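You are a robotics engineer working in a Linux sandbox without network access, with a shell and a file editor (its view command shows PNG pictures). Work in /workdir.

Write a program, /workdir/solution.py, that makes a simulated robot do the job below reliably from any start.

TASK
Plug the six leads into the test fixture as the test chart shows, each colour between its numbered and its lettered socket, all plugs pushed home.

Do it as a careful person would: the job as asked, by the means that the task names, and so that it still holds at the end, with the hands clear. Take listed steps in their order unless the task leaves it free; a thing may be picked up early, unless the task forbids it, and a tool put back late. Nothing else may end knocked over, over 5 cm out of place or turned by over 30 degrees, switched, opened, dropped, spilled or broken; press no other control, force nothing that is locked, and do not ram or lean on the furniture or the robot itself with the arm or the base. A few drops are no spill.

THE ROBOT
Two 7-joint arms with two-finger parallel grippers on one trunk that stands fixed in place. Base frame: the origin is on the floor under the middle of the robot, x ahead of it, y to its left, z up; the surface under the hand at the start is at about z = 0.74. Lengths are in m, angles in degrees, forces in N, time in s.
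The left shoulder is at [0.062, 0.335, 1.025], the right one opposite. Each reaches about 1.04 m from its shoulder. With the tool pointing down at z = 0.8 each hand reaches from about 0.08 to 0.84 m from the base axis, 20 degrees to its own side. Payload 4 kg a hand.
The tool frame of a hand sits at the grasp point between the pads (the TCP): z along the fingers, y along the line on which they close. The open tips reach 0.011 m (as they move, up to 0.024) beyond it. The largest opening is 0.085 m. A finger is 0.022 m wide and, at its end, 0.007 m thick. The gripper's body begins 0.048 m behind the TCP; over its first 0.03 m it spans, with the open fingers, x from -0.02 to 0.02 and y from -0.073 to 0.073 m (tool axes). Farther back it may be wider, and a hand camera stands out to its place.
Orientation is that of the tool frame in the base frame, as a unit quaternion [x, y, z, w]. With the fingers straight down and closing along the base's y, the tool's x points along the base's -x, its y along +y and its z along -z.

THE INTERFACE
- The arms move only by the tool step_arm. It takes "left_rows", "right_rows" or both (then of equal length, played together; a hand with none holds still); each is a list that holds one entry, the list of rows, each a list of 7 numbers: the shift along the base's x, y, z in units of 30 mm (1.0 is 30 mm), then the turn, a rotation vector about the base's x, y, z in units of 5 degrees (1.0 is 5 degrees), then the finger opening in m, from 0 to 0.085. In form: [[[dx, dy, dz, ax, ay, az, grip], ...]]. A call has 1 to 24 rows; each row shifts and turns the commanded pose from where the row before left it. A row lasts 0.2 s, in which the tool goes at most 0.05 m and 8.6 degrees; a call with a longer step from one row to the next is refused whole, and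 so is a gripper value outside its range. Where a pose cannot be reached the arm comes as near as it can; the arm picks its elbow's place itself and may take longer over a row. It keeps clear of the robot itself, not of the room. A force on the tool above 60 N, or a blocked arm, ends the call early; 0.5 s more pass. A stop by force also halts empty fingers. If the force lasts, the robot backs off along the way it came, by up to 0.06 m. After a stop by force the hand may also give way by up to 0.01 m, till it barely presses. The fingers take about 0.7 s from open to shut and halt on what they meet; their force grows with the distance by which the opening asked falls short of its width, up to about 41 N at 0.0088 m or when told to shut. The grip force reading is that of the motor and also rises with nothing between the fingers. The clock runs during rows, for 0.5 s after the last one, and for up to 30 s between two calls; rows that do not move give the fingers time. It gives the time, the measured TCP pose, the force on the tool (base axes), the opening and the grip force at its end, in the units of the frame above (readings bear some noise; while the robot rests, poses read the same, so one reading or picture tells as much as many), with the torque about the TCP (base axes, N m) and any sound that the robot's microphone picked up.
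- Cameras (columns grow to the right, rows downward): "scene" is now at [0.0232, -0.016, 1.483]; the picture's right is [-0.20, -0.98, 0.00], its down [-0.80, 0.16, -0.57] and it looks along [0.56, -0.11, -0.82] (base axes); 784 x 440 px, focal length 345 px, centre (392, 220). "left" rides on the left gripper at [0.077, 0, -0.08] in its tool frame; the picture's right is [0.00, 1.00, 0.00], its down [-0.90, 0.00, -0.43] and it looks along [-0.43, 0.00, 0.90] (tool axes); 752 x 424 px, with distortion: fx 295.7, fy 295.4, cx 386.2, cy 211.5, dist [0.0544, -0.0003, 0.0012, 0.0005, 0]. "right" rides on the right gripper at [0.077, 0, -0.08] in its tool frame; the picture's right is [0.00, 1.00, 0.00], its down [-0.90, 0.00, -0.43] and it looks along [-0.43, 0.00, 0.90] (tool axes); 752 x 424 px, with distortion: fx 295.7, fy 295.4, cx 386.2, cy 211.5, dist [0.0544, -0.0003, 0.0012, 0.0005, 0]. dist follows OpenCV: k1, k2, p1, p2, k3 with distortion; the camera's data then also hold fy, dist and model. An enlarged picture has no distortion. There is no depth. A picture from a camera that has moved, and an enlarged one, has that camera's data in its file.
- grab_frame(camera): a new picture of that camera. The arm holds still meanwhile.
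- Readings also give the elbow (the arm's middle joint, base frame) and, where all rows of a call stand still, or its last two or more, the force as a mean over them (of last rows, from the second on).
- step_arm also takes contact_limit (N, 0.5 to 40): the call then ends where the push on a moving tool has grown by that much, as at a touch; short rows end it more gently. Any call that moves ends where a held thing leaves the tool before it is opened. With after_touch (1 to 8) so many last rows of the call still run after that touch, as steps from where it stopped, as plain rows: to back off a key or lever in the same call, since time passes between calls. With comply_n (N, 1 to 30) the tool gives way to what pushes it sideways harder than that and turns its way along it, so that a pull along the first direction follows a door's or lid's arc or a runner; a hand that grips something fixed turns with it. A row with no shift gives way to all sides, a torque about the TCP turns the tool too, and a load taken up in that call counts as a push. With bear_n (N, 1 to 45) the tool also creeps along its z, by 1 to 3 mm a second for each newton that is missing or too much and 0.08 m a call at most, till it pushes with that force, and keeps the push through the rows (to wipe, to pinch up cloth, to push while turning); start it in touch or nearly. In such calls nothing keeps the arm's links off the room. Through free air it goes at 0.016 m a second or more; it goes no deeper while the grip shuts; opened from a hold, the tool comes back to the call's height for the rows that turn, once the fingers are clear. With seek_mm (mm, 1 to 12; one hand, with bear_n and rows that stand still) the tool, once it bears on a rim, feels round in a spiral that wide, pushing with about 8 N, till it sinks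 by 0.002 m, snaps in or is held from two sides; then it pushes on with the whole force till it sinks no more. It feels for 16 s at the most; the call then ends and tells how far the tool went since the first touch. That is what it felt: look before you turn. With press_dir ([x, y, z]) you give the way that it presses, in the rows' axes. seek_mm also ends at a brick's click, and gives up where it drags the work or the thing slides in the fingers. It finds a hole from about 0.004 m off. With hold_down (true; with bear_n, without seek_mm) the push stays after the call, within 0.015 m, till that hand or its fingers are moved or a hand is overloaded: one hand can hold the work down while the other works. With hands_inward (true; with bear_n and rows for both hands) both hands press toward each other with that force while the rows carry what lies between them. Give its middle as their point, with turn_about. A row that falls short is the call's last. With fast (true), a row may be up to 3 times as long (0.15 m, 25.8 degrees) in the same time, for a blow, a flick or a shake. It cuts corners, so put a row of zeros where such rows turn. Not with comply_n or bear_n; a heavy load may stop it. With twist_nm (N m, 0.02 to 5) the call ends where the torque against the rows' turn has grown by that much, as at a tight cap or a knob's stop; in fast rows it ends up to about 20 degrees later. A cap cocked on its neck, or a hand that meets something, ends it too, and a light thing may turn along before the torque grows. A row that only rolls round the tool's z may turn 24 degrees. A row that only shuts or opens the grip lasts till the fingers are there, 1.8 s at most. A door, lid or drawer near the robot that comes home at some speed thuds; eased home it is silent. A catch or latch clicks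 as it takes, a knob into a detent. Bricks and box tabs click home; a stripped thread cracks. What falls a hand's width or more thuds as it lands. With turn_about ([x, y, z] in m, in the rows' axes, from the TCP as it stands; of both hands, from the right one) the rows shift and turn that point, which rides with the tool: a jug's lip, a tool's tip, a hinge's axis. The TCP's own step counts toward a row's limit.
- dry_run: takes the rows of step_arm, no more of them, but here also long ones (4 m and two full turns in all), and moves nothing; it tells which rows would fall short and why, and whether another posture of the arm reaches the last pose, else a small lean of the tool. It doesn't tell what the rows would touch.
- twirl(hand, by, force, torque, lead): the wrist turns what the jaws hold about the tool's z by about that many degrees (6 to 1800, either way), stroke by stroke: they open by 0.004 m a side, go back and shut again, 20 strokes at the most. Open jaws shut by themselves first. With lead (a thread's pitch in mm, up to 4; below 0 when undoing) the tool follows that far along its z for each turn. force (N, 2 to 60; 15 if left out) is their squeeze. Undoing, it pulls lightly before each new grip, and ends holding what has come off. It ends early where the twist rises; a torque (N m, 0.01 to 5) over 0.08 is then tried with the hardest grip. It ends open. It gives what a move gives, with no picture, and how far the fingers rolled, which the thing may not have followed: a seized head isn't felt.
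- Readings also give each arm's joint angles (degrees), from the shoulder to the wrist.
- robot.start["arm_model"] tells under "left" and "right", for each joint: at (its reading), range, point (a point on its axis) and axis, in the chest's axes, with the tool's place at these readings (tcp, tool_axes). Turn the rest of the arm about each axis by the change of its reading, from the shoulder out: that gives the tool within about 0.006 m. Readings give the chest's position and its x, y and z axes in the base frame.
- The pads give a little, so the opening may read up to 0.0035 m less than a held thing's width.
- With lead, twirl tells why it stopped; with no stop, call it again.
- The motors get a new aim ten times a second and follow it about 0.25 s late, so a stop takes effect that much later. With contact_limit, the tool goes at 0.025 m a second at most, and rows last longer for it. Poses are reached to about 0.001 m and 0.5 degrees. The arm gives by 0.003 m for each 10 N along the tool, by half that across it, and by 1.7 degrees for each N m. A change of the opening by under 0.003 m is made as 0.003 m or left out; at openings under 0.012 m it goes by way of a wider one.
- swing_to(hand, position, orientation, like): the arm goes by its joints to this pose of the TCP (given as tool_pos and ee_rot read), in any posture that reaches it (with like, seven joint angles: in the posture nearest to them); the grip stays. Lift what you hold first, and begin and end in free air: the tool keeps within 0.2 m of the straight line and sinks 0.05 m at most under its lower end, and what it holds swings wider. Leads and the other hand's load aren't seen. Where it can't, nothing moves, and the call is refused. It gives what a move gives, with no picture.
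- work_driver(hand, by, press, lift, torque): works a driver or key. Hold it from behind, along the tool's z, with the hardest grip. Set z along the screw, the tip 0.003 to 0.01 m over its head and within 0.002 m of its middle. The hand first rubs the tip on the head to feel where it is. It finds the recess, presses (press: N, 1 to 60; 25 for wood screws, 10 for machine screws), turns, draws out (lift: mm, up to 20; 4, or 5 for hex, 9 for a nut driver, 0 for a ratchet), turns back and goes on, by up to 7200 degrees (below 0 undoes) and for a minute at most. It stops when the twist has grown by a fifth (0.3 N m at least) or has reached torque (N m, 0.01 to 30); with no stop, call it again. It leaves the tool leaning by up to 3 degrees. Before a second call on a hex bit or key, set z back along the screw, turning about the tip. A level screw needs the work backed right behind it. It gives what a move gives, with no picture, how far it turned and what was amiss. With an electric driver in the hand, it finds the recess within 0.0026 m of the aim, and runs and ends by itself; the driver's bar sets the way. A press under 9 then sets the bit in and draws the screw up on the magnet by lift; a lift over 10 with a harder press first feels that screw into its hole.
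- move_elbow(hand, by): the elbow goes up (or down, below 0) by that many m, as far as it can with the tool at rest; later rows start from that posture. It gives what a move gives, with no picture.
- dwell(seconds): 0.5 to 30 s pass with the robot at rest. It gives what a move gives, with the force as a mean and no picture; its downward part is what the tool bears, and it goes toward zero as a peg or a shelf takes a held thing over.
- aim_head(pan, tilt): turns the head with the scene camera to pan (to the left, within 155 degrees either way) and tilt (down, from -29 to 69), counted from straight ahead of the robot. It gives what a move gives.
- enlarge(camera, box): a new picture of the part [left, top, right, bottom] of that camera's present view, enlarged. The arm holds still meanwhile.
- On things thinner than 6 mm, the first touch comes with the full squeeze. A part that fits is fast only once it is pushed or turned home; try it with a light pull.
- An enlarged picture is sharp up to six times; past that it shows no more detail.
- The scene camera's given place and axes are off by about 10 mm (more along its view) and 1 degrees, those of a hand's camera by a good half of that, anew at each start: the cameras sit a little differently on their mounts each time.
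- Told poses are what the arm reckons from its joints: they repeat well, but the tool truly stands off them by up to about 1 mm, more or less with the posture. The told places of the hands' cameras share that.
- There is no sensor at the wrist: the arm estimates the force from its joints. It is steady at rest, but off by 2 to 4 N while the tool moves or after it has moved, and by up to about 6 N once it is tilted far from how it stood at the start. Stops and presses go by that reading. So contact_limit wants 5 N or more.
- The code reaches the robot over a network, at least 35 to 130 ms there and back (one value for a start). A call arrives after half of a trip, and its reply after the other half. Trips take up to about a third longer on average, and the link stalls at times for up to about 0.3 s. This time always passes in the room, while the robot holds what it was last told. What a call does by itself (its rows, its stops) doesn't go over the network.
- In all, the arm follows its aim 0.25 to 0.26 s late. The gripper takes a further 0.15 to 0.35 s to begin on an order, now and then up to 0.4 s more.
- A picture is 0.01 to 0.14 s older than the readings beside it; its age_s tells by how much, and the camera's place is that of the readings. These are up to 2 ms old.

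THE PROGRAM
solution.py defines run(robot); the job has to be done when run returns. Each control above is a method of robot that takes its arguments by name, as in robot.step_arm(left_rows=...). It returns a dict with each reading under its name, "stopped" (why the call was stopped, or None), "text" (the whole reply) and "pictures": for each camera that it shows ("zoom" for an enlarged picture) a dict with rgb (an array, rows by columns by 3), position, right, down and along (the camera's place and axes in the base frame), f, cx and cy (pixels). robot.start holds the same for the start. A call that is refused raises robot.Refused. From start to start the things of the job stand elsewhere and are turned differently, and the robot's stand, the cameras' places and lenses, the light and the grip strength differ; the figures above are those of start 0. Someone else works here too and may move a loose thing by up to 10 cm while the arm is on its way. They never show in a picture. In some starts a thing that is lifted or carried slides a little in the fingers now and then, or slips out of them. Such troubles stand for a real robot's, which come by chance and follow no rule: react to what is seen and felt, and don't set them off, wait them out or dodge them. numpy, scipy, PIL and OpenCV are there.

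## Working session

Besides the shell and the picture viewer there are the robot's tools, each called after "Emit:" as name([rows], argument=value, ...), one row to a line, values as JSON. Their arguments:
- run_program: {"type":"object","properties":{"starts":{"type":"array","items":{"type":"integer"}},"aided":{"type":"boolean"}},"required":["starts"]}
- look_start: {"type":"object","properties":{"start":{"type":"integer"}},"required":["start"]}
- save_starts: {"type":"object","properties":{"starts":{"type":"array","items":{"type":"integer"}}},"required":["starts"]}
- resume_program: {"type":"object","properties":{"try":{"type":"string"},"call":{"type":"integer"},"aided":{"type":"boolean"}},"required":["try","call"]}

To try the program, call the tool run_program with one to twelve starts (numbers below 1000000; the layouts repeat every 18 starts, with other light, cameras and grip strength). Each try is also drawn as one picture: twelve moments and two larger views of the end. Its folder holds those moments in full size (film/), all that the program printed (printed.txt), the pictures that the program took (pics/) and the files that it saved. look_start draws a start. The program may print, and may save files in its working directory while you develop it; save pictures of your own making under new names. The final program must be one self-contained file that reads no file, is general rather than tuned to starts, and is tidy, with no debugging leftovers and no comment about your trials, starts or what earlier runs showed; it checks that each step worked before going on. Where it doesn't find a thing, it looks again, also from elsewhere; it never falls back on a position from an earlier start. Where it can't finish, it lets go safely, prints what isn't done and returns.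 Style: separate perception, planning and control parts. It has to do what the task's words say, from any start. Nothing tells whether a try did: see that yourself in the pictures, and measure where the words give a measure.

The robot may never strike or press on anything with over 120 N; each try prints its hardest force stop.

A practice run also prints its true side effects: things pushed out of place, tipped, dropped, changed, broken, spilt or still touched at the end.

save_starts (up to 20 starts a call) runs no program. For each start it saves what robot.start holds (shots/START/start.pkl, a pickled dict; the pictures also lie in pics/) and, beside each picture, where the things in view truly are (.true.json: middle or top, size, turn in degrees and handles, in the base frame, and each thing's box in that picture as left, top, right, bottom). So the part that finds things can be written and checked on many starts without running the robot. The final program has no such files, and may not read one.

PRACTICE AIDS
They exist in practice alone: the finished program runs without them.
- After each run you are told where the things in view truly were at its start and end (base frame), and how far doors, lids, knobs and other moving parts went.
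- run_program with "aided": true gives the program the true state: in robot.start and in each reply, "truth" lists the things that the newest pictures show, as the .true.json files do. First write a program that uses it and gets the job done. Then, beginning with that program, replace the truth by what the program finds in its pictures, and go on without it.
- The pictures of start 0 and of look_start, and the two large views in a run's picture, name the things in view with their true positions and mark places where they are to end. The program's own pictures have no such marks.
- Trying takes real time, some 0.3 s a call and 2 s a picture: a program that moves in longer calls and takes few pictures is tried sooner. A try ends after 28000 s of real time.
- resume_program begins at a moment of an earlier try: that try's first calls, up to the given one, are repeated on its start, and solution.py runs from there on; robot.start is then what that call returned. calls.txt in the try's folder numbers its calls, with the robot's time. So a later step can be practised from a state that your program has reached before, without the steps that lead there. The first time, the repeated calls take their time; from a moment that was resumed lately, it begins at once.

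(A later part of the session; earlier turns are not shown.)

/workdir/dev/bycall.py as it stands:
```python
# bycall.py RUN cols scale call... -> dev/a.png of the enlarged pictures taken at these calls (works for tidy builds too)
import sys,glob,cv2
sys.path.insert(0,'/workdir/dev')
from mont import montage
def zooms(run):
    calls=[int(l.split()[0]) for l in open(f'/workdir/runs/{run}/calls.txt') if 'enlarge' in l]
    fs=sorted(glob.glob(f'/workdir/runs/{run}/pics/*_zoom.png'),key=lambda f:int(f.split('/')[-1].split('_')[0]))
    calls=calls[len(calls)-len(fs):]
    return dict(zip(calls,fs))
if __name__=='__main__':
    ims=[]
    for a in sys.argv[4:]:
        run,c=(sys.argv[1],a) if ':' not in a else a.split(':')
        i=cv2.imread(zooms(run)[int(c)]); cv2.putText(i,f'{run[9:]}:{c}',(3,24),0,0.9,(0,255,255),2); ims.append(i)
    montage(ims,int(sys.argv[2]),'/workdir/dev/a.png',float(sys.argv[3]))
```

Emit:
run_program(starts=[198,199,200,201,202,203,204,205,206,207,208,209], aided=false)

```text
start 198: the program ran to its end; ended at 1000 s after 566 calls; force stops 0; side effects: none; picture: runs/035_start198/film.png
truly, at the start (base frame, m): red test lead middle [0.412, 0.153, 0.742]; red two-pin plug middle [0.555, 0.213, 0.746], turned -78.0 degrees; red barrel plug middle [0.566, 0.154, 0.746], turned -78.0 degrees; white test lead middle [0.445, 0.043, 0.744]; white two-pin plug middle [0.597, 0.088, 0.746], turned -86.0 degrees; white barrel plug middle [0.597, 0.028, 0.747], turned -84.0 degrees; orange test lead middle [0.504, -0.007, 0.743]; orange two-pin plug middle [0.657, -0.025, 0.746], turned -103.0 degrees; orange barrel plug middle [0.64, -0.082, 0.746], turned -108.0 degrees; yellow test lead middle [0.515, -0.246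, 0.743]; yellow two-pin plug middle [0.642, -0.156, 0.746], turned -66.0 degrees; yellow barrel plug middle [0.666, -0.212, 0.746], turned -66.0 degrees; black test lead middle [0.395, -0.239, 0.741]; black two-pin plug middle [0.537, -0.177, 0.746], turned -77.0 degrees; black barrel plug middle [0.55, -0.236, 0.746], turned -77.0 degrees; blue test lead middle [0.515, -0.369, 0.743]
truly, at the end (base frame, m): red test lead middle [0.592, -0.153, 0.767]; red two-pin plug middle [0.714, 0.02, 0.79], turned -90.0 degrees; red barrel plug middle [0.712, -0.33, 0.79], turned -91.0 degrees; white test lead middle [0.577, -0.064, 0.76]; white two-pin plug middle [0.714, 0.065, 0.79], turned -90.0 degrees; white barrel plug middle [0.712, -0.195, 0.79], turned -91.0 degrees; orange test lead middle [0.573, -0.171, 0.758]; orange two-pin plug middle [0.714, -0.07, 0.79], turned -90.0 degrees; orange barrel plug middle [0.713, -0.285, 0.79], turned -91.0 degrees; yellow test lead middle [0.608, -0.042, 0.765]; yellow two-pin plug middle [0.714, 0.155, 0.79], turned -90.0 degrees; yellow barrel plug middle [0.712, -0.151, 0.79], turned -89.0 degrees; black test lead middle [0.604, -0.171, 0.763]; black two-pin plug middle [0.714, -0.025, 0.79], turned -90.0 degrees; black barrel plug middle [0.713, -0.375, 0.79], turned -91.0 degrees; blue test lead middle [0.593, -0.067, 0.766]
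All twelve plugs are home.

start 199: the program ran to its end; ended at 1061 s after 617 calls; force stops 0; side effects: none; picture: runs/035_start199/film.png
truly, at the start (base frame, m): red test lead middle [0.412, 0.348, 0.743]; red two-pin plug middle [0.565, 0.318, 0.746], turned -112.0 degrees; red barrel plug middle [0.541, 0.263, 0.746], turned -112.0 degrees; white test lead middle [0.396, 0.157, 0.743]; white two-pin plug middle [0.547, 0.196, 0.746], turned -86.0 degrees; white barrel plug middle [0.549, 0.136, 0.746], turned -86.0 degrees; orange test lead middle [0.426, 0.012, 0.743]; orange two-pin plug middle [0.576, 0.053, 0.746], turned -86.0 degrees; orange barrel plug middle [0.58, -0.007, 0.746], turned -86.0 degrees; yellow test lead middle [0.432, -0.102, 0.743]; yellow two-pin plug middle [0.576, -0.046, 0.746], turned -80.0 degrees; yellow barrel plug middle [0.587, -0.105, 0.746], turned -82.0 degrees; black test lead middle [0.417, -0.164, 0.743]; black two-pin plug middle [0.571, -0.174, 0.746], turned -100.0 degrees; black barrel plug middle [0.557, -0.233, 0.746], turned -109.0 degrees; blue test lead middle [0.454, -0.249, 0.744]
truly, at the end (base frame, m): red test lead middle [0.543, -0.054, 0.766]; red two-pin plug middle [0.664, 0.12, 0.79], turned -90.0 degrees; red barrel plug middle [0.663, -0.23, 0.79], turned -90.0 degrees; white test lead middle [0.531, 0.053, 0.76]; white two-pin plug middle [0.664, 0.165, 0.79], turned -90.0 degrees; white barrel plug middle [0.663, -0.095, 0.79], turned -90.0 degrees; orange test lead middle [0.523, -0.076, 0.758]; orange two-pin plug middle [0.664, 0.03, 0.79], turned -89.0 degrees; orange barrel plug middle [0.663, -0.185, 0.79], turned -91.0 degrees; yellow test lead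 middle [0.536, 0.089, 0.761]; yellow two-pin plug middle [0.664, 0.255, 0.79], turned -90.0 degrees; yellow barrel plug middle [0.663, -0.05, 0.79], turned -90.0 degrees; black test lead middle [0.545, -0.1, 0.759]; black two-pin plug middle [0.664, 0.075, 0.79], turned -90.0 degrees; black barrel plug middle [0.663, -0.275, 0.789], turned -91.0 degrees; blue test lead middle [0.542, 0.033, 0.767]
All twelve plugs are home.

start 200: the program ran to its end; ended at 986 s after 597 calls; force stops 0; side effects: none; picture: runs/035_start200/film.png
truly, at the start (base frame, m): red test lead middle [0.351, 0.268, 0.743]; red two-pin plug middle [0.482, 0.351, 0.746], turned -67.0 degrees; red barrel plug middle [0.504, 0.295, 0.746], turned -67.0 degrees; white test lead middle [0.427, 0.189, 0.743]; white two-pin plug middle [0.578, 0.23, 0.746], turned -87.0 degrees; white barrel plug middle [0.579, 0.17, 0.746], turned -87.0 degrees; orange test lead middle [0.382, 0.075, 0.743]; orange two-pin plug middle [0.535, 0.104, 0.746], turned -90.0 degrees; orange barrel plug middle [0.534, 0.044, 0.746], turned -90.0 degrees; yellow test lead middle [0.41, -0.017, 0.743]; yellow two-pin plug middle [0.565, -0.006, 0.746], turned -97.0 degrees; yellow barrel plug middle [0.557, -0.066, 0.746], turned -97.0 degrees; black test lead middle [0.339, -0.152, 0.743]; black two-pin plug middle [0.489, -0.113, 0.746], turned -86.0 degrees; black barrel plug middle [0.492, -0.173, 0.746], turned -86.0 degrees; blue test lead middle [0.427, -0.215, 0.743]
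truly, at the end (base frame, m): red test lead middle [0.493, -0.003, 0.766]; red two-pin plug middle [0.614, 0.17, 0.79], turned -90.0 degrees; red barrel plug middle [0.612, -0.18, 0.79], turned -90.0 degrees; white test lead middle [0.48, 0.099, 0.759]; white two-pin plug middle [0.614, 0.215, 0.79], turned -90.0 degrees; white barrel plug middle [0.613, -0.045, 0.79], turned -91.0 degrees; orange test lead middle [0.473, -0.03, 0.757]; orange two-pin plug middle [0.613, 0.08, 0.79], turned -90.0 degrees; orange barrel plug middle [0.612, -0.135, 0.789], turned -91.0 degrees; yellow test lead middle [0.49, 0.134, 0.761]; yellow two-pin plug middle [0.614, 0.305, 0.79], turned -90.0 degrees; yellow barrel plug middle [0.613, 0.0, 0.79], turned -91.0 degrees; black test lead middle [0.493, -0.048, 0.764]; black two-pin plug middle [0.614, 0.125, 0.79], turned -90.0 degrees; black barrel plug middle [0.613, -0.225, 0.79], turned -90.0 degrees; blue test lead middle [0.494, 0.078, 0.764]
All twelve plugs are home.

start 201: the program ran to its end; ended at 1226 s after 700 calls; force stops 0; side effects: none; picture: runs/035_start201/film.png
truly, at the start (base frame, m): red test lead middle [0.274, 0.308, 0.744]; red two-pin plug middle [0.407, 0.403, 0.746], turned -63.0 degrees; red barrel plug middle [0.412, 0.347, 0.746], turned -59.0 degrees; white test lead middle [0.341, 0.263, 0.743]; white two-pin plug middle [0.49, 0.301, 0.746], turned -87.0 degrees; white barrel plug middle [0.496, 0.241, 0.746], turned -91.0 degrees; orange test lead middle [0.317, 0.215, 0.744]; orange two-pin plug middle [0.466, 0.176, 0.746], turned -113.0 degrees; orange barrel plug middle [0.445, 0.126, 0.746], turned -119.0 degrees; yellow test lead middle [0.344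, 0.009, 0.743]; yellow two-pin plug middle [0.486, 0.073, 0.746], turned -77.0 degrees; yellow barrel plug middle [0.499, 0.014, 0.746], turned -77.0 degrees; black test lead middle [0.328, -0.134, 0.744]; black two-pin plug middle [0.47, -0.073, 0.746], turned -82.0 degrees; black barrel plug middle [0.484, -0.131, 0.746], turned -82.0 degrees; blue test lead middle [0.331, -0.186, 0.744]
truly, at the end (base frame, m): red test lead middle [0.456, 0.063, 0.78]; red two-pin plug middle [0.564, 0.22, 0.79], turned -90.0 degrees; red barrel plug middle [0.563, -0.13, 0.789], turned 88.0 degrees; white test lead middle [0.465, 0.118, 0.772]; white two-pin plug middle [0.564, 0.265, 0.79], turned -90.0 degrees; white barrel plug middle [0.562, 0.005, 0.79], turned -91.0 degrees; orange test lead middle [0.425, 0.016, 0.757]; orange two-pin plug middle [0.564, 0.13, 0.79], turned -90.0 degrees; orange barrel plug middle [0.562, -0.085, 0.789], turned -91.0 degrees; yellow test lead middle [0.452, 0.173, 0.764]; yellow two-pin plug middle [0.564, 0.355, 0.79], turned -89.0 degrees; yellow barrel plug middle [0.563, 0.05, 0.79], turned -90.0 degrees; black test lead middle [0.444, -0.004, 0.762]; black two-pin plug middle [0.563, 0.175, 0.79], turned -90.0 degrees; black barrel plug middle [0.563, -0.175, 0.79], turned -91.0 degrees; blue test lead middle [0.449, 0.129, 0.766]
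red barrel plug: the fingers shut to 0.0 mm
All twelve plugs are home.

start 202: the program ran to its end; ended at 1043 s after 608 calls; force stops 0; side effects: none; picture: runs/035_start202/film.png
truly, at the start (base frame, m): red test lead middle [0.411, 0.43, 0.743]; red two-pin plug middle [0.565, 0.408, 0.746], turned -109.0 degrees; red barrel plug middle [0.545, 0.352, 0.746], turned -109.0 degrees; white test lead middle [0.325, 0.243, 0.742]; white two-pin plug middle [0.48, 0.231, 0.746], turned -106.0 degrees; white barrel plug middle [0.463, 0.173, 0.746], turned -106.0 degrees; orange test lead middle [0.395, 0.122, 0.743]; orange two-pin plug middle [0.55, 0.115, 0.746], turned -104.0 degrees; orange barrel plug middle [0.535, 0.057, 0.746], turned -104.0 degrees; yellow test lead middle [0.387, -0.05, 0.743]; yellow two-pin plug middle [0.532, 0.0, 0.746], turned -83.0 degrees; yellow barrel plug middle [0.543, -0.059, 0.746], turned -82.0 degrees; black test lead middle [0.294, -0.074, 0.741]; black two-pin plug middle [0.443, -0.027, 0.746], turned -84.0 degrees; black barrel plug middle [0.448, -0.087, 0.746], turned -84.0 degrees; blue test lead middle [0.318, -0.201, 0.742]
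truly, at the end (base frame, m): red test lead middle [0.492, -0.004, 0.767]; red two-pin plug middle [0.614, 0.17, 0.79], turned -90.0 degrees; red barrel plug middle [0.613, -0.18, 0.789], turned -90.0 degrees; white test lead middle [0.478, 0.091, 0.762]; white two-pin plug middle [0.614, 0.215, 0.79], turned -90.0 degrees; white barrel plug middle [0.613, -0.045, 0.79], turned -90.0 degrees; orange test lead middle [0.473, -0.028, 0.758]; orange two-pin plug middle [0.614, 0.08, 0.79], turned -90.0 degrees; orange barrel plug middle [0.612, -0.135, 0.79], turned -91.0 degrees; yellow test lead middle [0.508, 0.107, 0.772]; yellow two-pin plug middle [0.614, 0.305, 0.79], turned -90.0 degrees; yellow barrel plug middle [0.612, 0.0, 0.79], turned -88.0 degrees; black test lead middle [0.497, -0.031, 0.76]; black two-pin plug middle [0.614, 0.125, 0.79], turned -90.0 degrees; black barrel plug middle [0.613, -0.225, 0.79], turned -92.0 degrees; blue test lead middle [0.493, 0.081, 0.766]
All twelve plugs are home.

start 203: the program ran to its end; ended at 1064 s after 598 calls; force stops 0; side effects: none; picture: runs/035_start203/film.png
truly, at the start (base frame, m): red test lead middle [0.475, 0.394, 0.743]; red two-pin plug middle [0.626, 0.36, 0.746], turned -114.0 degrees; red barrel plug middle [0.601, 0.305, 0.746], turned -114.0 degrees; white test lead middle [0.476, 0.206, 0.743]; white two-pin plug middle [0.63, 0.18, 0.746], turned -111.0 degrees; white barrel plug middle [0.608, 0.124, 0.746], turned -111.0 degrees; orange test lead middle [0.455, 0.048, 0.743]; orange two-pin plug middle [0.609, 0.067, 0.746], turned -94.0 degrees; orange barrel plug middle [0.604, 0.007, 0.746], turned -94.0 degrees; yellow test lead middle [0.427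, -0.038, 0.743]; yellow two-pin plug middle [0.582, -0.045, 0.746], turned -104.0 degrees; yellow barrel plug middle [0.567, -0.103, 0.746], turned -104.0 degrees; black test lead middle [0.326, -0.088, 0.739]; black two-pin plug middle [0.491, -0.064, 0.747], turned -85.0 degrees; black barrel plug middle [0.458, -0.089, 0.746], turned -72.0 degrees; blue test lead middle [0.466, -0.201, 0.743]
truly, at the end (base frame, m): red test lead middle [0.543, -0.053, 0.765]; red two-pin plug middle [0.664, 0.12, 0.79], turned -90.0 degrees; red barrel plug middle [0.662, -0.23, 0.79], turned -90.0 degrees; white test lead middle [0.532, 0.048, 0.757]; white two-pin plug middle [0.664, 0.165, 0.79], turned -90.0 degrees; white barrel plug middle [0.663, -0.095, 0.79], turned -91.0 degrees; orange test lead middle [0.539, -0.043, 0.758]; orange two-pin plug middle [0.664, 0.03, 0.79], turned -90.0 degrees; orange barrel plug middle [0.663, -0.184, 0.79], turned -92.0 degrees; yellow test lead middle [0.558, 0.06, 0.761]; yellow two-pin plug middle [0.664, 0.255, 0.79], turned -89.0 degrees; yellow barrel plug middle [0.662, -0.05, 0.79], turned -88.0 degrees; black test lead middle [0.555, -0.072, 0.764]; black two-pin plug middle [0.664, 0.075, 0.79], turned -90.0 degrees; black barrel plug middle [0.663, -0.275, 0.79], turned -91.0 degrees; blue test lead middle [0.555, 0.016, 0.766]
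All twelve plugs are home.

start 204: the program ran to its end; ended at 994 s after 588 calls; force stops 0; side effects: none; picture: runs/035_start204/film.png
truly, at the start (base frame, m): red test lead middle [0.398, 0.253, 0.743]; red two-pin plug middle [0.553, 0.267, 0.746], turned -96.0 degrees; red barrel plug middle [0.546, 0.208, 0.746], turned -96.0 degrees; white test lead middle [0.406, 0.081, 0.743]; white two-pin plug middle [0.554, 0.129, 0.746], turned -83.0 degrees; white barrel plug middle [0.56, 0.069, 0.746], turned -83.0 degrees; orange test lead middle [0.361, -0.01, 0.743]; orange two-pin plug middle [0.513, 0.025, 0.746], turned -88.0 degrees; orange barrel plug middle [0.514, -0.035, 0.746], turned -88.0 degrees; yellow test lead middle [0.422, -0.122, 0.743]; yellow two-pin plug middle [0.572, -0.082, 0.746], turned -86.0 degrees; yellow barrel plug middle [0.575, -0.142, 0.746], turned -86.0 degrees; black test lead middle [0.353, -0.268, 0.745]; black two-pin plug middle [0.507, -0.209, 0.746], turned -73.0 degrees; black barrel plug middle [0.495, -0.261, 0.747], turned -72.0 degrees; blue test lead middle [0.364, -0.293, 0.743]
truly, at the end (base frame, m): red test lead middle [0.492, -0.103, 0.767]; red two-pin plug middle [0.613, 0.07, 0.79], turned -90.0 degrees; red barrel plug middle [0.613, -0.28, 0.79], turned -90.0 degrees; white test lead middle [0.48, 0.0, 0.759]; white two-pin plug middle [0.614, 0.115, 0.79], turned -90.0 degrees; white barrel plug middle [0.613, -0.145, 0.79], turned -91.0 degrees; orange test lead middle [0.473, -0.115, 0.758]; orange two-pin plug middle [0.613, -0.02, 0.79], turned -90.0 degrees; orange barrel plug middle [0.613, -0.235, 0.79], turned -91.0 degrees; yellow test lead middle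 [0.488, 0.035, 0.761]; yellow two-pin plug middle [0.614, 0.205, 0.79], turned -90.0 degrees; yellow barrel plug middle [0.613, -0.1, 0.789], turned -90.0 degrees; black test lead middle [0.492, -0.151, 0.764]; black two-pin plug middle [0.613, 0.025, 0.79], turned -90.0 degrees; black barrel plug middle [0.612, -0.325, 0.79], turned -91.0 degrees; blue test lead middle [0.492, -0.016, 0.766]
All twelve plugs are home.

start 205: the program ran to its end; ended at 1022 s after 595 calls; force stops 0; side effects: none; picture: runs/035_start205/film.png
truly, at the start (base frame, m): red test lead middle [0.456, 0.296, 0.743]; red two-pin plug middle [0.611, 0.289, 0.746], turned -104.0 degrees; red barrel plug middle [0.596, 0.231, 0.746], turned -104.0 degrees; white test lead middle [0.493, 0.118, 0.743]; white two-pin plug middle [0.633, 0.188, 0.746], turned -76.0 degrees; white barrel plug middle [0.647, 0.131, 0.746], turned -76.0 degrees; orange test lead middle [0.519, 0.093, 0.745]; orange two-pin plug middle [0.684, 0.075, 0.746], turned -103.0 degrees; orange barrel plug middle [0.643, 0.022, 0.746], turned -100.0 degrees; yellow test lead middle [0.525, -0.093, 0.743]; yellow two-pin plug middle [0.667, -0.046, 0.746], turned -74.0 degrees; yellow barrel plug middle [0.683, -0.104, 0.746], turned -74.0 degrees; black test lead middle [0.427, -0.102, 0.742]; black two-pin plug middle [0.58, -0.073, 0.746], turned -90.0 degrees; black barrel plug middle [0.579, -0.133, 0.746], turned -90.0 degrees; blue test lead middle [0.528, -0.246, 0.743]
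truly, at the end (base frame, m): red test lead middle [0.593, -0.053, 0.765]; red two-pin plug middle [0.714, 0.12, 0.79], turned -90.0 degrees; red barrel plug middle [0.713, -0.23, 0.79], turned -90.0 degrees; white test lead middle [0.579, 0.037, 0.758]; white two-pin plug middle [0.714, 0.165, 0.79], turned -90.0 degrees; white barrel plug middle [0.713, -0.095, 0.79], turned -90.0 degrees; orange test lead middle [0.605, -0.011, 0.762]; orange two-pin plug middle [0.713, 0.03, 0.79], turned -90.0 degrees; orange barrel plug middle [0.713, -0.185, 0.79], turned -91.0 degrees; yellow test lead middle [0.596, 0.074, 0.76]; yellow two-pin plug middle [0.714, 0.255, 0.79], turned -90.0 degrees; yellow barrel plug middle [0.712, -0.051, 0.79], turned -89.0 degrees; black test lead middle [0.6, -0.073, 0.762]; black two-pin plug middle [0.714, 0.075, 0.79], turned -90.0 degrees; black barrel plug middle [0.713, -0.275, 0.79], turned -92.0 degrees; blue test lead middle [0.603, 0.018, 0.768]
All twelve plugs are home.

start 206: the program ran to its end; ended at 1196 s after 669 calls; force stops 0; side effects: none; picture: runs/035_start206/film.png
truly, at the start (base frame, m): red test lead middle [0.416, 0.25, 0.743]; red two-pin plug middle [0.571, 0.246, 0.746], turned -102.0 degrees; red barrel plug middle [0.557, 0.188, 0.746], turned -102.0 degrees; white test lead middle [0.388, 0.133, 0.743]; white two-pin plug middle [0.543, 0.13, 0.746], turned -102.0 degrees; white barrel plug middle [0.53, 0.072, 0.746], turned -102.0 degrees; orange test lead middle [0.392, -0.093, 0.745]; orange two-pin plug middle [0.525, -0.004, 0.746], turned -67.0 degrees; orange barrel plug middle [0.535, -0.055, 0.746], turned -69.0 degrees; yellow test lead middle [0.377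, -0.109, 0.743]; yellow two-pin plug middle [0.535, -0.13, 0.746], turned -105.0 degrees; yellow barrel plug middle [0.507, -0.184, 0.746], turned -102.0 degrees; black test lead middle [0.431, -0.28, 0.743]; black two-pin plug middle [0.578, -0.229, 0.746], turned -82.0 degrees; black barrel plug middle [0.586, -0.289, 0.746], turned -82.0 degrees; blue test lead middle [0.399, -0.45, 0.743]
truly, at the end (base frame, m): red test lead middle [0.493, -0.153, 0.766]; red two-pin plug middle [0.614, 0.02, 0.79], turned -90.0 degrees; red barrel plug middle [0.612, -0.33, 0.79], turned -90.0 degrees; white test lead middle [0.482, -0.047, 0.76]; white two-pin plug middle [0.614, 0.065, 0.79], turned -90.0 degrees; white barrel plug middle [0.613, -0.195, 0.79], turned -91.0 degrees; orange test lead middle [0.506, -0.154, 0.764]; orange two-pin plug middle [0.614, -0.071, 0.79], turned -87.0 degrees; orange barrel plug middle [0.613, -0.285, 0.79], turned -92.0 degrees; yellow test lead middle [0.486, -0.009, 0.76]; yellow two-pin plug middle [0.614, 0.155, 0.79], turned -89.0 degrees; yellow barrel plug middle [0.613, -0.15, 0.789], turned -91.0 degrees; black test lead middle [0.5, -0.211, 0.762]; black two-pin plug middle [0.614, -0.025, 0.79], turned -90.0 degrees; black barrel plug middle [0.613, -0.375, 0.789], turned -90.0 degrees; blue test lead middle [0.493, -0.067, 0.767]
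All twelve plugs are home.

start 207: the program ran to its end; ended at 1330 s after 722 calls; force stops 0; side effects: none; picture: runs/035_start207/film.png
truly, at the start (base frame, m): red test lead middle [0.424, 0.472, 0.743]; red two-pin plug middle [0.576, 0.439, 0.746], turned -113.0 degrees; red barrel plug middle [0.551, 0.384, 0.746], turned -113.0 degrees; white test lead middle [0.418, 0.209, 0.743]; white two-pin plug middle [0.551, 0.289, 0.746], turned -70.0 degrees; white barrel plug middle [0.571, 0.233, 0.746], turned -70.0 degrees; orange test lead middle [0.4, 0.101, 0.743]; orange two-pin plug middle [0.532, 0.183, 0.746], turned -69.0 degrees; orange barrel plug middle [0.552, 0.126, 0.746], turned -69.0 degrees; yellow test lead middle [0.412, -0.05, 0.744]; yellow two-pin plug middle [0.53, 0.046, 0.746], turned -68.0 degrees; yellow barrel plug middle [0.564, -0.004, 0.746], turned -61.0 degrees; black test lead middle [0.368, -0.034, 0.745]; black two-pin plug middle [0.522, -0.081, 0.747], turned -109.0 degrees; black barrel plug middle [0.485, -0.124, 0.747], turned -124.0 degrees; blue test lead middle [0.393, -0.171, 0.743]
truly, at the end (base frame, m): red test lead middle [0.493, 0.052, 0.766]; red two-pin plug middle [0.614, 0.22, 0.79], turned -90.0 degrees; red barrel plug middle [0.613, -0.13, 0.789], turned -90.0 degrees; white test lead middle [0.493, 0.163, 0.76]; white two-pin plug middle [0.614, 0.265, 0.79], turned -90.0 degrees; white barrel plug middle [0.612, 0.005, 0.79], turned -91.0 degrees; orange test lead middle [0.48, 0.041, 0.757]; orange two-pin plug middle [0.614, 0.13, 0.79], turned -90.0 degrees; orange barrel plug middle [0.613, -0.085, 0.79], turned -90.0 degrees; yellow test lead middle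 [0.486, 0.193, 0.76]; yellow two-pin plug middle [0.614, 0.355, 0.79], turned -89.0 degrees; yellow barrel plug middle [0.613, 0.05, 0.79], turned -91.0 degrees; black test lead middle [0.507, 0.031, 0.76]; black two-pin plug middle [0.614, 0.175, 0.79], turned -90.0 degrees; black barrel plug middle [0.612, -0.174, 0.79], turned -93.0 degrees; blue test lead middle [0.504, 0.119, 0.772]
All twelve plugs are home.

start 208: the program ran to its end; ended at 1072 s after 628 calls; force stops 0; side effects: none; picture: runs/035_start208/film.png
truly, at the start (base frame, m): red test lead middle [0.429, 0.326, 0.743]; red two-pin plug middle [0.583, 0.303, 0.746], turned -110.0 degrees; red barrel plug middle [0.562, 0.247, 0.746], turned -110.0 degrees; white test lead middle [0.407, 0.073, 0.743]; white two-pin plug middle [0.557, 0.141, 0.746], turned -76.0 degrees; white barrel plug middle [0.549, 0.087, 0.746], turned -69.0 degrees; orange test lead middle [0.389, 0.033, 0.743]; orange two-pin plug middle [0.543, 0.043, 0.747], turned -94.0 degrees; orange barrel plug middle [0.536, -0.016, 0.746], turned -99.0 degrees; yellow test lead middle [0.432, -0.192, 0.743]; yellow two-pin plug middle [0.538, -0.077, 0.746], turned -53.0 degrees; yellow barrel plug middle [0.57, -0.127, 0.746], turned -56.0 degrees; black test lead middle [0.399, -0.262, 0.744]; black two-pin plug middle [0.552, -0.207, 0.746], turned -76.0 degrees; black barrel plug middle [0.546, -0.264, 0.746], turned -77.0 degrees; blue test lead middle [0.397, -0.381, 0.743]
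truly, at the end (base frame, m): red test lead middle [0.492, -0.104, 0.767]; red two-pin plug middle [0.614, 0.07, 0.79], turned -90.0 degrees; red barrel plug middle [0.612, -0.28, 0.79], turned -91.0 degrees; white test lead middle [0.482, -0.016, 0.76]; white two-pin plug middle [0.614, 0.115, 0.79], turned -90.0 degrees; white barrel plug middle [0.613, -0.145, 0.79], turned -91.0 degrees; orange test lead middle [0.493, -0.111, 0.76]; orange two-pin plug middle [0.614, -0.02, 0.79], turned -91.0 degrees; orange barrel plug middle [0.613, -0.235, 0.79], turned -91.0 degrees; yellow test lead middle [0.49, 0.033, 0.758]; yellow two-pin plug middle [0.614, 0.205, 0.79], turned -90.0 degrees; yellow barrel plug middle [0.612, -0.1, 0.789], turned -89.0 degrees; black test lead middle [0.494, -0.151, 0.762]; black two-pin plug middle [0.614, 0.025, 0.79], turned -90.0 degrees; black barrel plug middle [0.613, -0.325, 0.79], turned -91.0 degrees; blue test lead middle [0.493, -0.017, 0.765]
All twelve plugs are home.

start 209: the program ran to its end; ended at 1126 s after 620 calls; force stops 0; side effects: none; picture: runs/035_start209/film.png
truly, at the start (base frame, m): red test lead middle [0.463, 0.215, 0.743]; red two-pin plug middle [0.615, 0.246, 0.746], turned -89.0 degrees; red barrel plug middle [0.615, 0.186, 0.746], turned -90.0 degrees; white test lead middle [0.417, 0.035, 0.743]; white two-pin plug middle [0.564, 0.086, 0.746], turned -82.0 degrees; white barrel plug middle [0.571, 0.026, 0.746], turned -82.0 degrees; orange test lead middle [0.441, -0.055, 0.743]; orange two-pin plug middle [0.596, -0.041, 0.746], turned -96.0 degrees; orange barrel plug middle [0.589, -0.101, 0.746], turned -96.0 degrees; yellow test lead middle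 [0.459, -0.184, 0.743]; yellow two-pin plug middle [0.612, -0.158, 0.746], turned -92.0 degrees; yellow barrel plug middle [0.61, -0.218, 0.746], turned -92.0 degrees; black test lead middle [0.377, -0.137, 0.743]; black two-pin plug middle [0.528, -0.174, 0.747], turned -116.0 degrees; black barrel plug middle [0.502, -0.229, 0.747], turned -116.0 degrees; blue test lead middle [0.439, -0.366, 0.743]
truly, at the end (base frame, m): red test lead middle [0.543, -0.154, 0.766]; red two-pin plug middle [0.664, 0.02, 0.79], turned -90.0 degrees; red barrel plug middle [0.663, -0.33, 0.79], turned -91.0 degrees; white test lead middle [0.531, -0.048, 0.761]; white two-pin plug middle [0.664, 0.065, 0.79], turned -90.0 degrees; white barrel plug middle [0.663, -0.195, 0.79], turned -91.0 degrees; orange test lead middle [0.523, -0.176, 0.759]; orange two-pin plug middle [0.664, -0.07, 0.79], turned -90.0 degrees; orange barrel plug middle [0.663, -0.285, 0.79], turned -91.0 degrees; yellow test lead middle [0.536, -0.011, 0.761]; yellow two-pin plug middle [0.664, 0.155, 0.79], turned -90.0 degrees; yellow barrel plug middle [0.663, -0.15, 0.789], turned -90.0 degrees; black test lead middle [0.543, -0.202, 0.762]; black two-pin plug middle [0.664, -0.025, 0.79], turned -89.0 degrees; black barrel plug middle [0.662, -0.375, 0.79], turned -91.0 degrees; blue test lead middle [0.543, -0.066, 0.766]
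All twelve plugs are home.
```

```bash
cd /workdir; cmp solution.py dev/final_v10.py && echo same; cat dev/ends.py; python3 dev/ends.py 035
```

```text
same
exec(open('/workdir/dev/load.py').read())
# ends.py NNN : the last face view of each try
ims=[]
for d in sorted(glob.glob(f'/workdir/runs/{sys.argv[1]}_*'),key=lambda d:int(d.split('start')[1])):
    fs=sorted(glob.glob(d+'/pics/*zoom.png'),key=lambda f:int(os.path.basename(f).split('_')[0]))
    im=cv2.imread(fs[-3]);h=im.shape[0]
    im=cv2.resize(im,(900,int(900*h/im.shape[1])));h=im.shape[0]
    ims.append(label(cv2.getRectSubPix(im,(900,150),(450,h/2)),d.split('_')[-1]))
if len(ims)%2: ims.append(ims[0]*0)
cv2.imwrite('/workdir/dev/a.png',np.vstack([np.hstack(ims[i:i+2]) for i in range(0,len(ims),2)]))
```

View /workdir/dev/a.png

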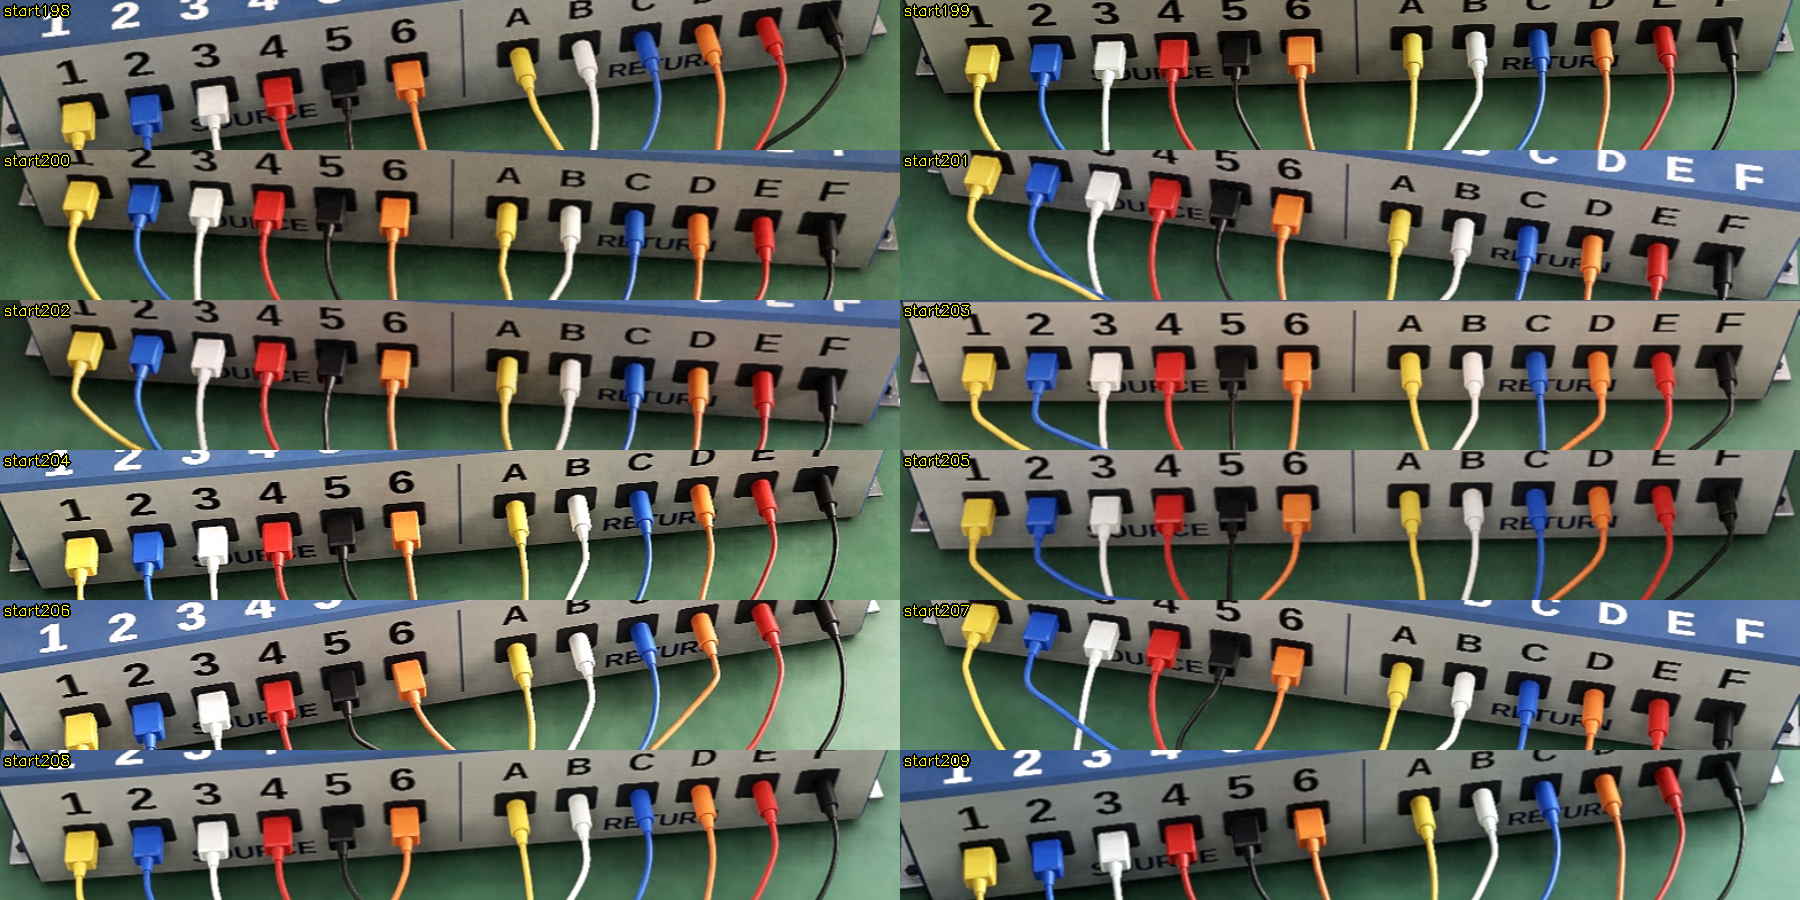

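```bash
cd /workdir; cat dev/t_gap.py; echo ------; cat dev/t_gap2.py; echo ------; cat dev/tidy.py; grep -n -A32 "^def standing_out" solution.py
```

```text
exec(open('/workdir/dev/tidy.py').read())
rows=[]
def faces(run,T):
    f0=pic(T.Z[T.calls[4]])
    for c,f in zooms(run).items():
        p=pic(f)
        if abs(p['f']-f0['f'])<1 and abs(p['cx']-f0['cx'])<1 and abs(p['cy']-f0['cy'])<1: yield c,View(p,*T.D['scene'][:2])
if __name__=='__main__' and len(sys.argv)>1:
  for run in [os.path.basename(d) for a in sys.argv[2:] for d in sorted(glob.glob(f'/workdir/runs/{a}*'))]:
    T=Tidy({'032_start117':'028_start117','026_start62':'025_start62'}.get(run,run));u=T.view(T.calls[4]);fx=T.fx['scene']
    F=list(faces(run,T))
    for c,v in F[::-1][::1 if run=='027_start70' else 3]:
        for s in SOCKET_Y:
            st=socket_state(v,u,fx,s)
            if st!=EMPTY: rows.append((run,c,s,st,round(1000*standing_out(v,u,fx,s),1)))
  pickle.dump(rows,open(f'/workdir/dev/gap{sys.argv[1]}.pkl','wb'))
------
import pickle,collections
R=sum((pickle.load(open(f'/workdir/dev/gap{i}.pkl','rb')) for i in (1,2)),[])
for s in '123456ABCDEF': print(s,*[f'{k}:{n}' for k,n in sorted(collections.Counter(float(r[4]) for r in R if r[2]==s).items())])
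print([(r[0][:4]+r[0][9:],*r[1:4],float(r[4])) for r in R if r[4]>=2.5 and r[3]=='home' and r[0][:3]!='028'][:60])
------
# offline view of a run without recorder: T=Tidy('028_start117'); T.view(call), T.layout(call,wanted), T.planner(seated)
exec(open('/workdir/dev/load.py').read())
import json
from bycall import zooms
def pic(f): return Pic({k:np.array(v) if isinstance(v,list) else v for k,v in json.load(open(f[:-3]+'json')).items()},file=f)
class Tidy:
    def __init__(s,run):
        s.run=run;s.Z=zooms(run);s.calls=sorted(s.Z);c=f'/workdir/runs/{run}/tidy.pkl'
        if not os.path.exists(c):
            g=lambda n:[pic(f) for f in sorted(glob.glob(f'/workdir/runs/{run}/pics/0??_{n}.png'))[1:]]
            z=[pic(s.Z[k]) for k in s.calls[:4]]
            _,fx,_=calibrate([z[0]],find_fixture(View(g('scene')[0])),[.03,.03,.003,3.]);D={}
            for h in HANDS:
                m,fx,e=calibrate(g(h),fx,[.015,.015,.003,1.5]);D[h]=m,colour_balance(View(g(h)[0],m),fx),fx.origin,fx.yaw
            fx=Frame(np.mean([D[h][2] for h in HANDS],0),np.mean([D[h][3] for h in HANDS]))
            m,fx,e=calibrate([z[2]],fx,[.0005,.0005,.0005,.1]);b=colour_balance(View(z[2],m),fx);D['scene']=m,b,fx.origin,fx.yaw
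            D['edge']=find_mat_edge(Sight(View(z[3],m,b),fx),fx);D['chart']=read_chart(View(z[1],m,b))
            pickle.dump(D,open(c,'wb'))
        s.D=pickle.load(open(c,'rb'));s.fx={k:Frame(*s.D[k][2:]) for k in (*HANDS,'scene')}
        s.start=pickle.load(open(f'/workdir/shots/{int(run.split("start")[1])%18}/start.pkl','rb'))
    def view(s,call,cam='scene'): return View(pic(s.Z[call]),*s.D[cam][:2])
    def sight(s,call,cam='scene'): return Sight(s.view(call,cam),s.fx[cam],s.D['edge'] if cam=='scene' else -np.inf)
    def layout(s,call,wanted): return Layout([s.sight(call+1),s.sight(call+2)],s.fx['scene'],s.D['edge'],set(wanted))
    def planner(s,seated): return Planner({h:Reach(s.start,h) for h in HANDS},s.fx['scene'],s.D['chart'],{n:HOME for n in seated})
def N(t): return [({'r':'red','o':'orange','y':'yellow','b':'blue','w':'white','k':'black'}[x[0]],TWO_PIN if x[1]=='T' else BARREL) for x in t.split()]
def over(sight,plug,half=150,col=(0,255,255)):
    im=bgr(sight.view.rgb)
    for part in [BODY[plug.kind],SLEEVE,*PINS[plug.kind]]:
        cv2.polylines(im,[cv2.convexHull(np.int32(sight.view.project(plug.frame.outer(part))))],True,col,1)
    x,y=np.int32(sight.view.project(plug.frame.origin));im=cv2.copyMakeBorder(im,half,half,half,half,0)
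    return cv2.resize(im[y:y+2*half,x:x+2*half],(300,300))
955:def standing_out(view, unused, fixture, socket):
956-    """By how much a plug stands out further than one that is home, going by its outline against the `unused` fixture."""
957-    y, kind = SOCKET_Y[socket], TWO_PIN if socket in NUMBERS else BARREL
958-    sheet = Sheet(fixture, (-0.046, 0.012), (y - 0.018, y + 0.018), 0.0004)
959-
960-    def cover(x, parts):
961-        plug = fixture.carry(Frame(np.array([x, y, 0.0])))
962-        return fill_hulls(sheet.shape, [sheet.cell(view.cast(plug.outer(part), fixture.origin[2])) for part in parts]) > 0
963-
964-    now, before = (sheet.paint(v)[0] for v in (view, unused))
965-    colour = np.median(now[cover(PROUD_X, [BODY[kind]])], axis=0)
966-    unlike_panel, unlike_plug, contrast = (ramp(np.abs(one - other).max(-1), 0.0, 0.4 * before.max())
967-                                           for one, other in ((now, before), (now, colour), (before, colour)))
968-    evidence = (unlike_panel - unlike_plug) * (contrast > 0.6)
969-    return max(np.arange(-0.002, 0.01, 0.0005), key=lambda out: evidence[cover(HOME_X - out, plug_parts(kind))].sum())
970-
971-
972-def socket_state(view, unused, fixture, socket):
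973-    """Whether a socket holds a plug and how deep, by how it differs from a view of it `unused`."""
974-    y, half = SOCKET_Y[socket], 0.007 if socket in NUMBERS else 0.004
975-    back = Sheet(fixture, (-0.025, -0.016), (y - 0.005, y + 0.005), 0.001)
976-    now, before = (back.paint(v)[0] for v in (view, unused))
977-    covered = (np.abs(now - before).max(-1) > 0.25 * before.max()).mean()
978-    rims = Sheet(replace(fixture, pitch=90.0), (-0.001, 0.003), (y - half, y + half), 0.0005)
979-    now, before = (rims.paint(v)[0].mean(-1).ravel() for v in (view, unused))
980-    if np.corrcoef(now, before)[0, 1] > 0.5 and now.mean() < 1.8 * before.mean():
981-        return PROUD if covered > 0.55 else EMPTY
982-    if covered <= 0.4:
983-        return EMPTY
984-    return PROUD if standing_out(view, unused, fixture, socket) > 0.0037 else HOME
985-
986-# ======================================================================================
987-# Planning: where the arms can go
```

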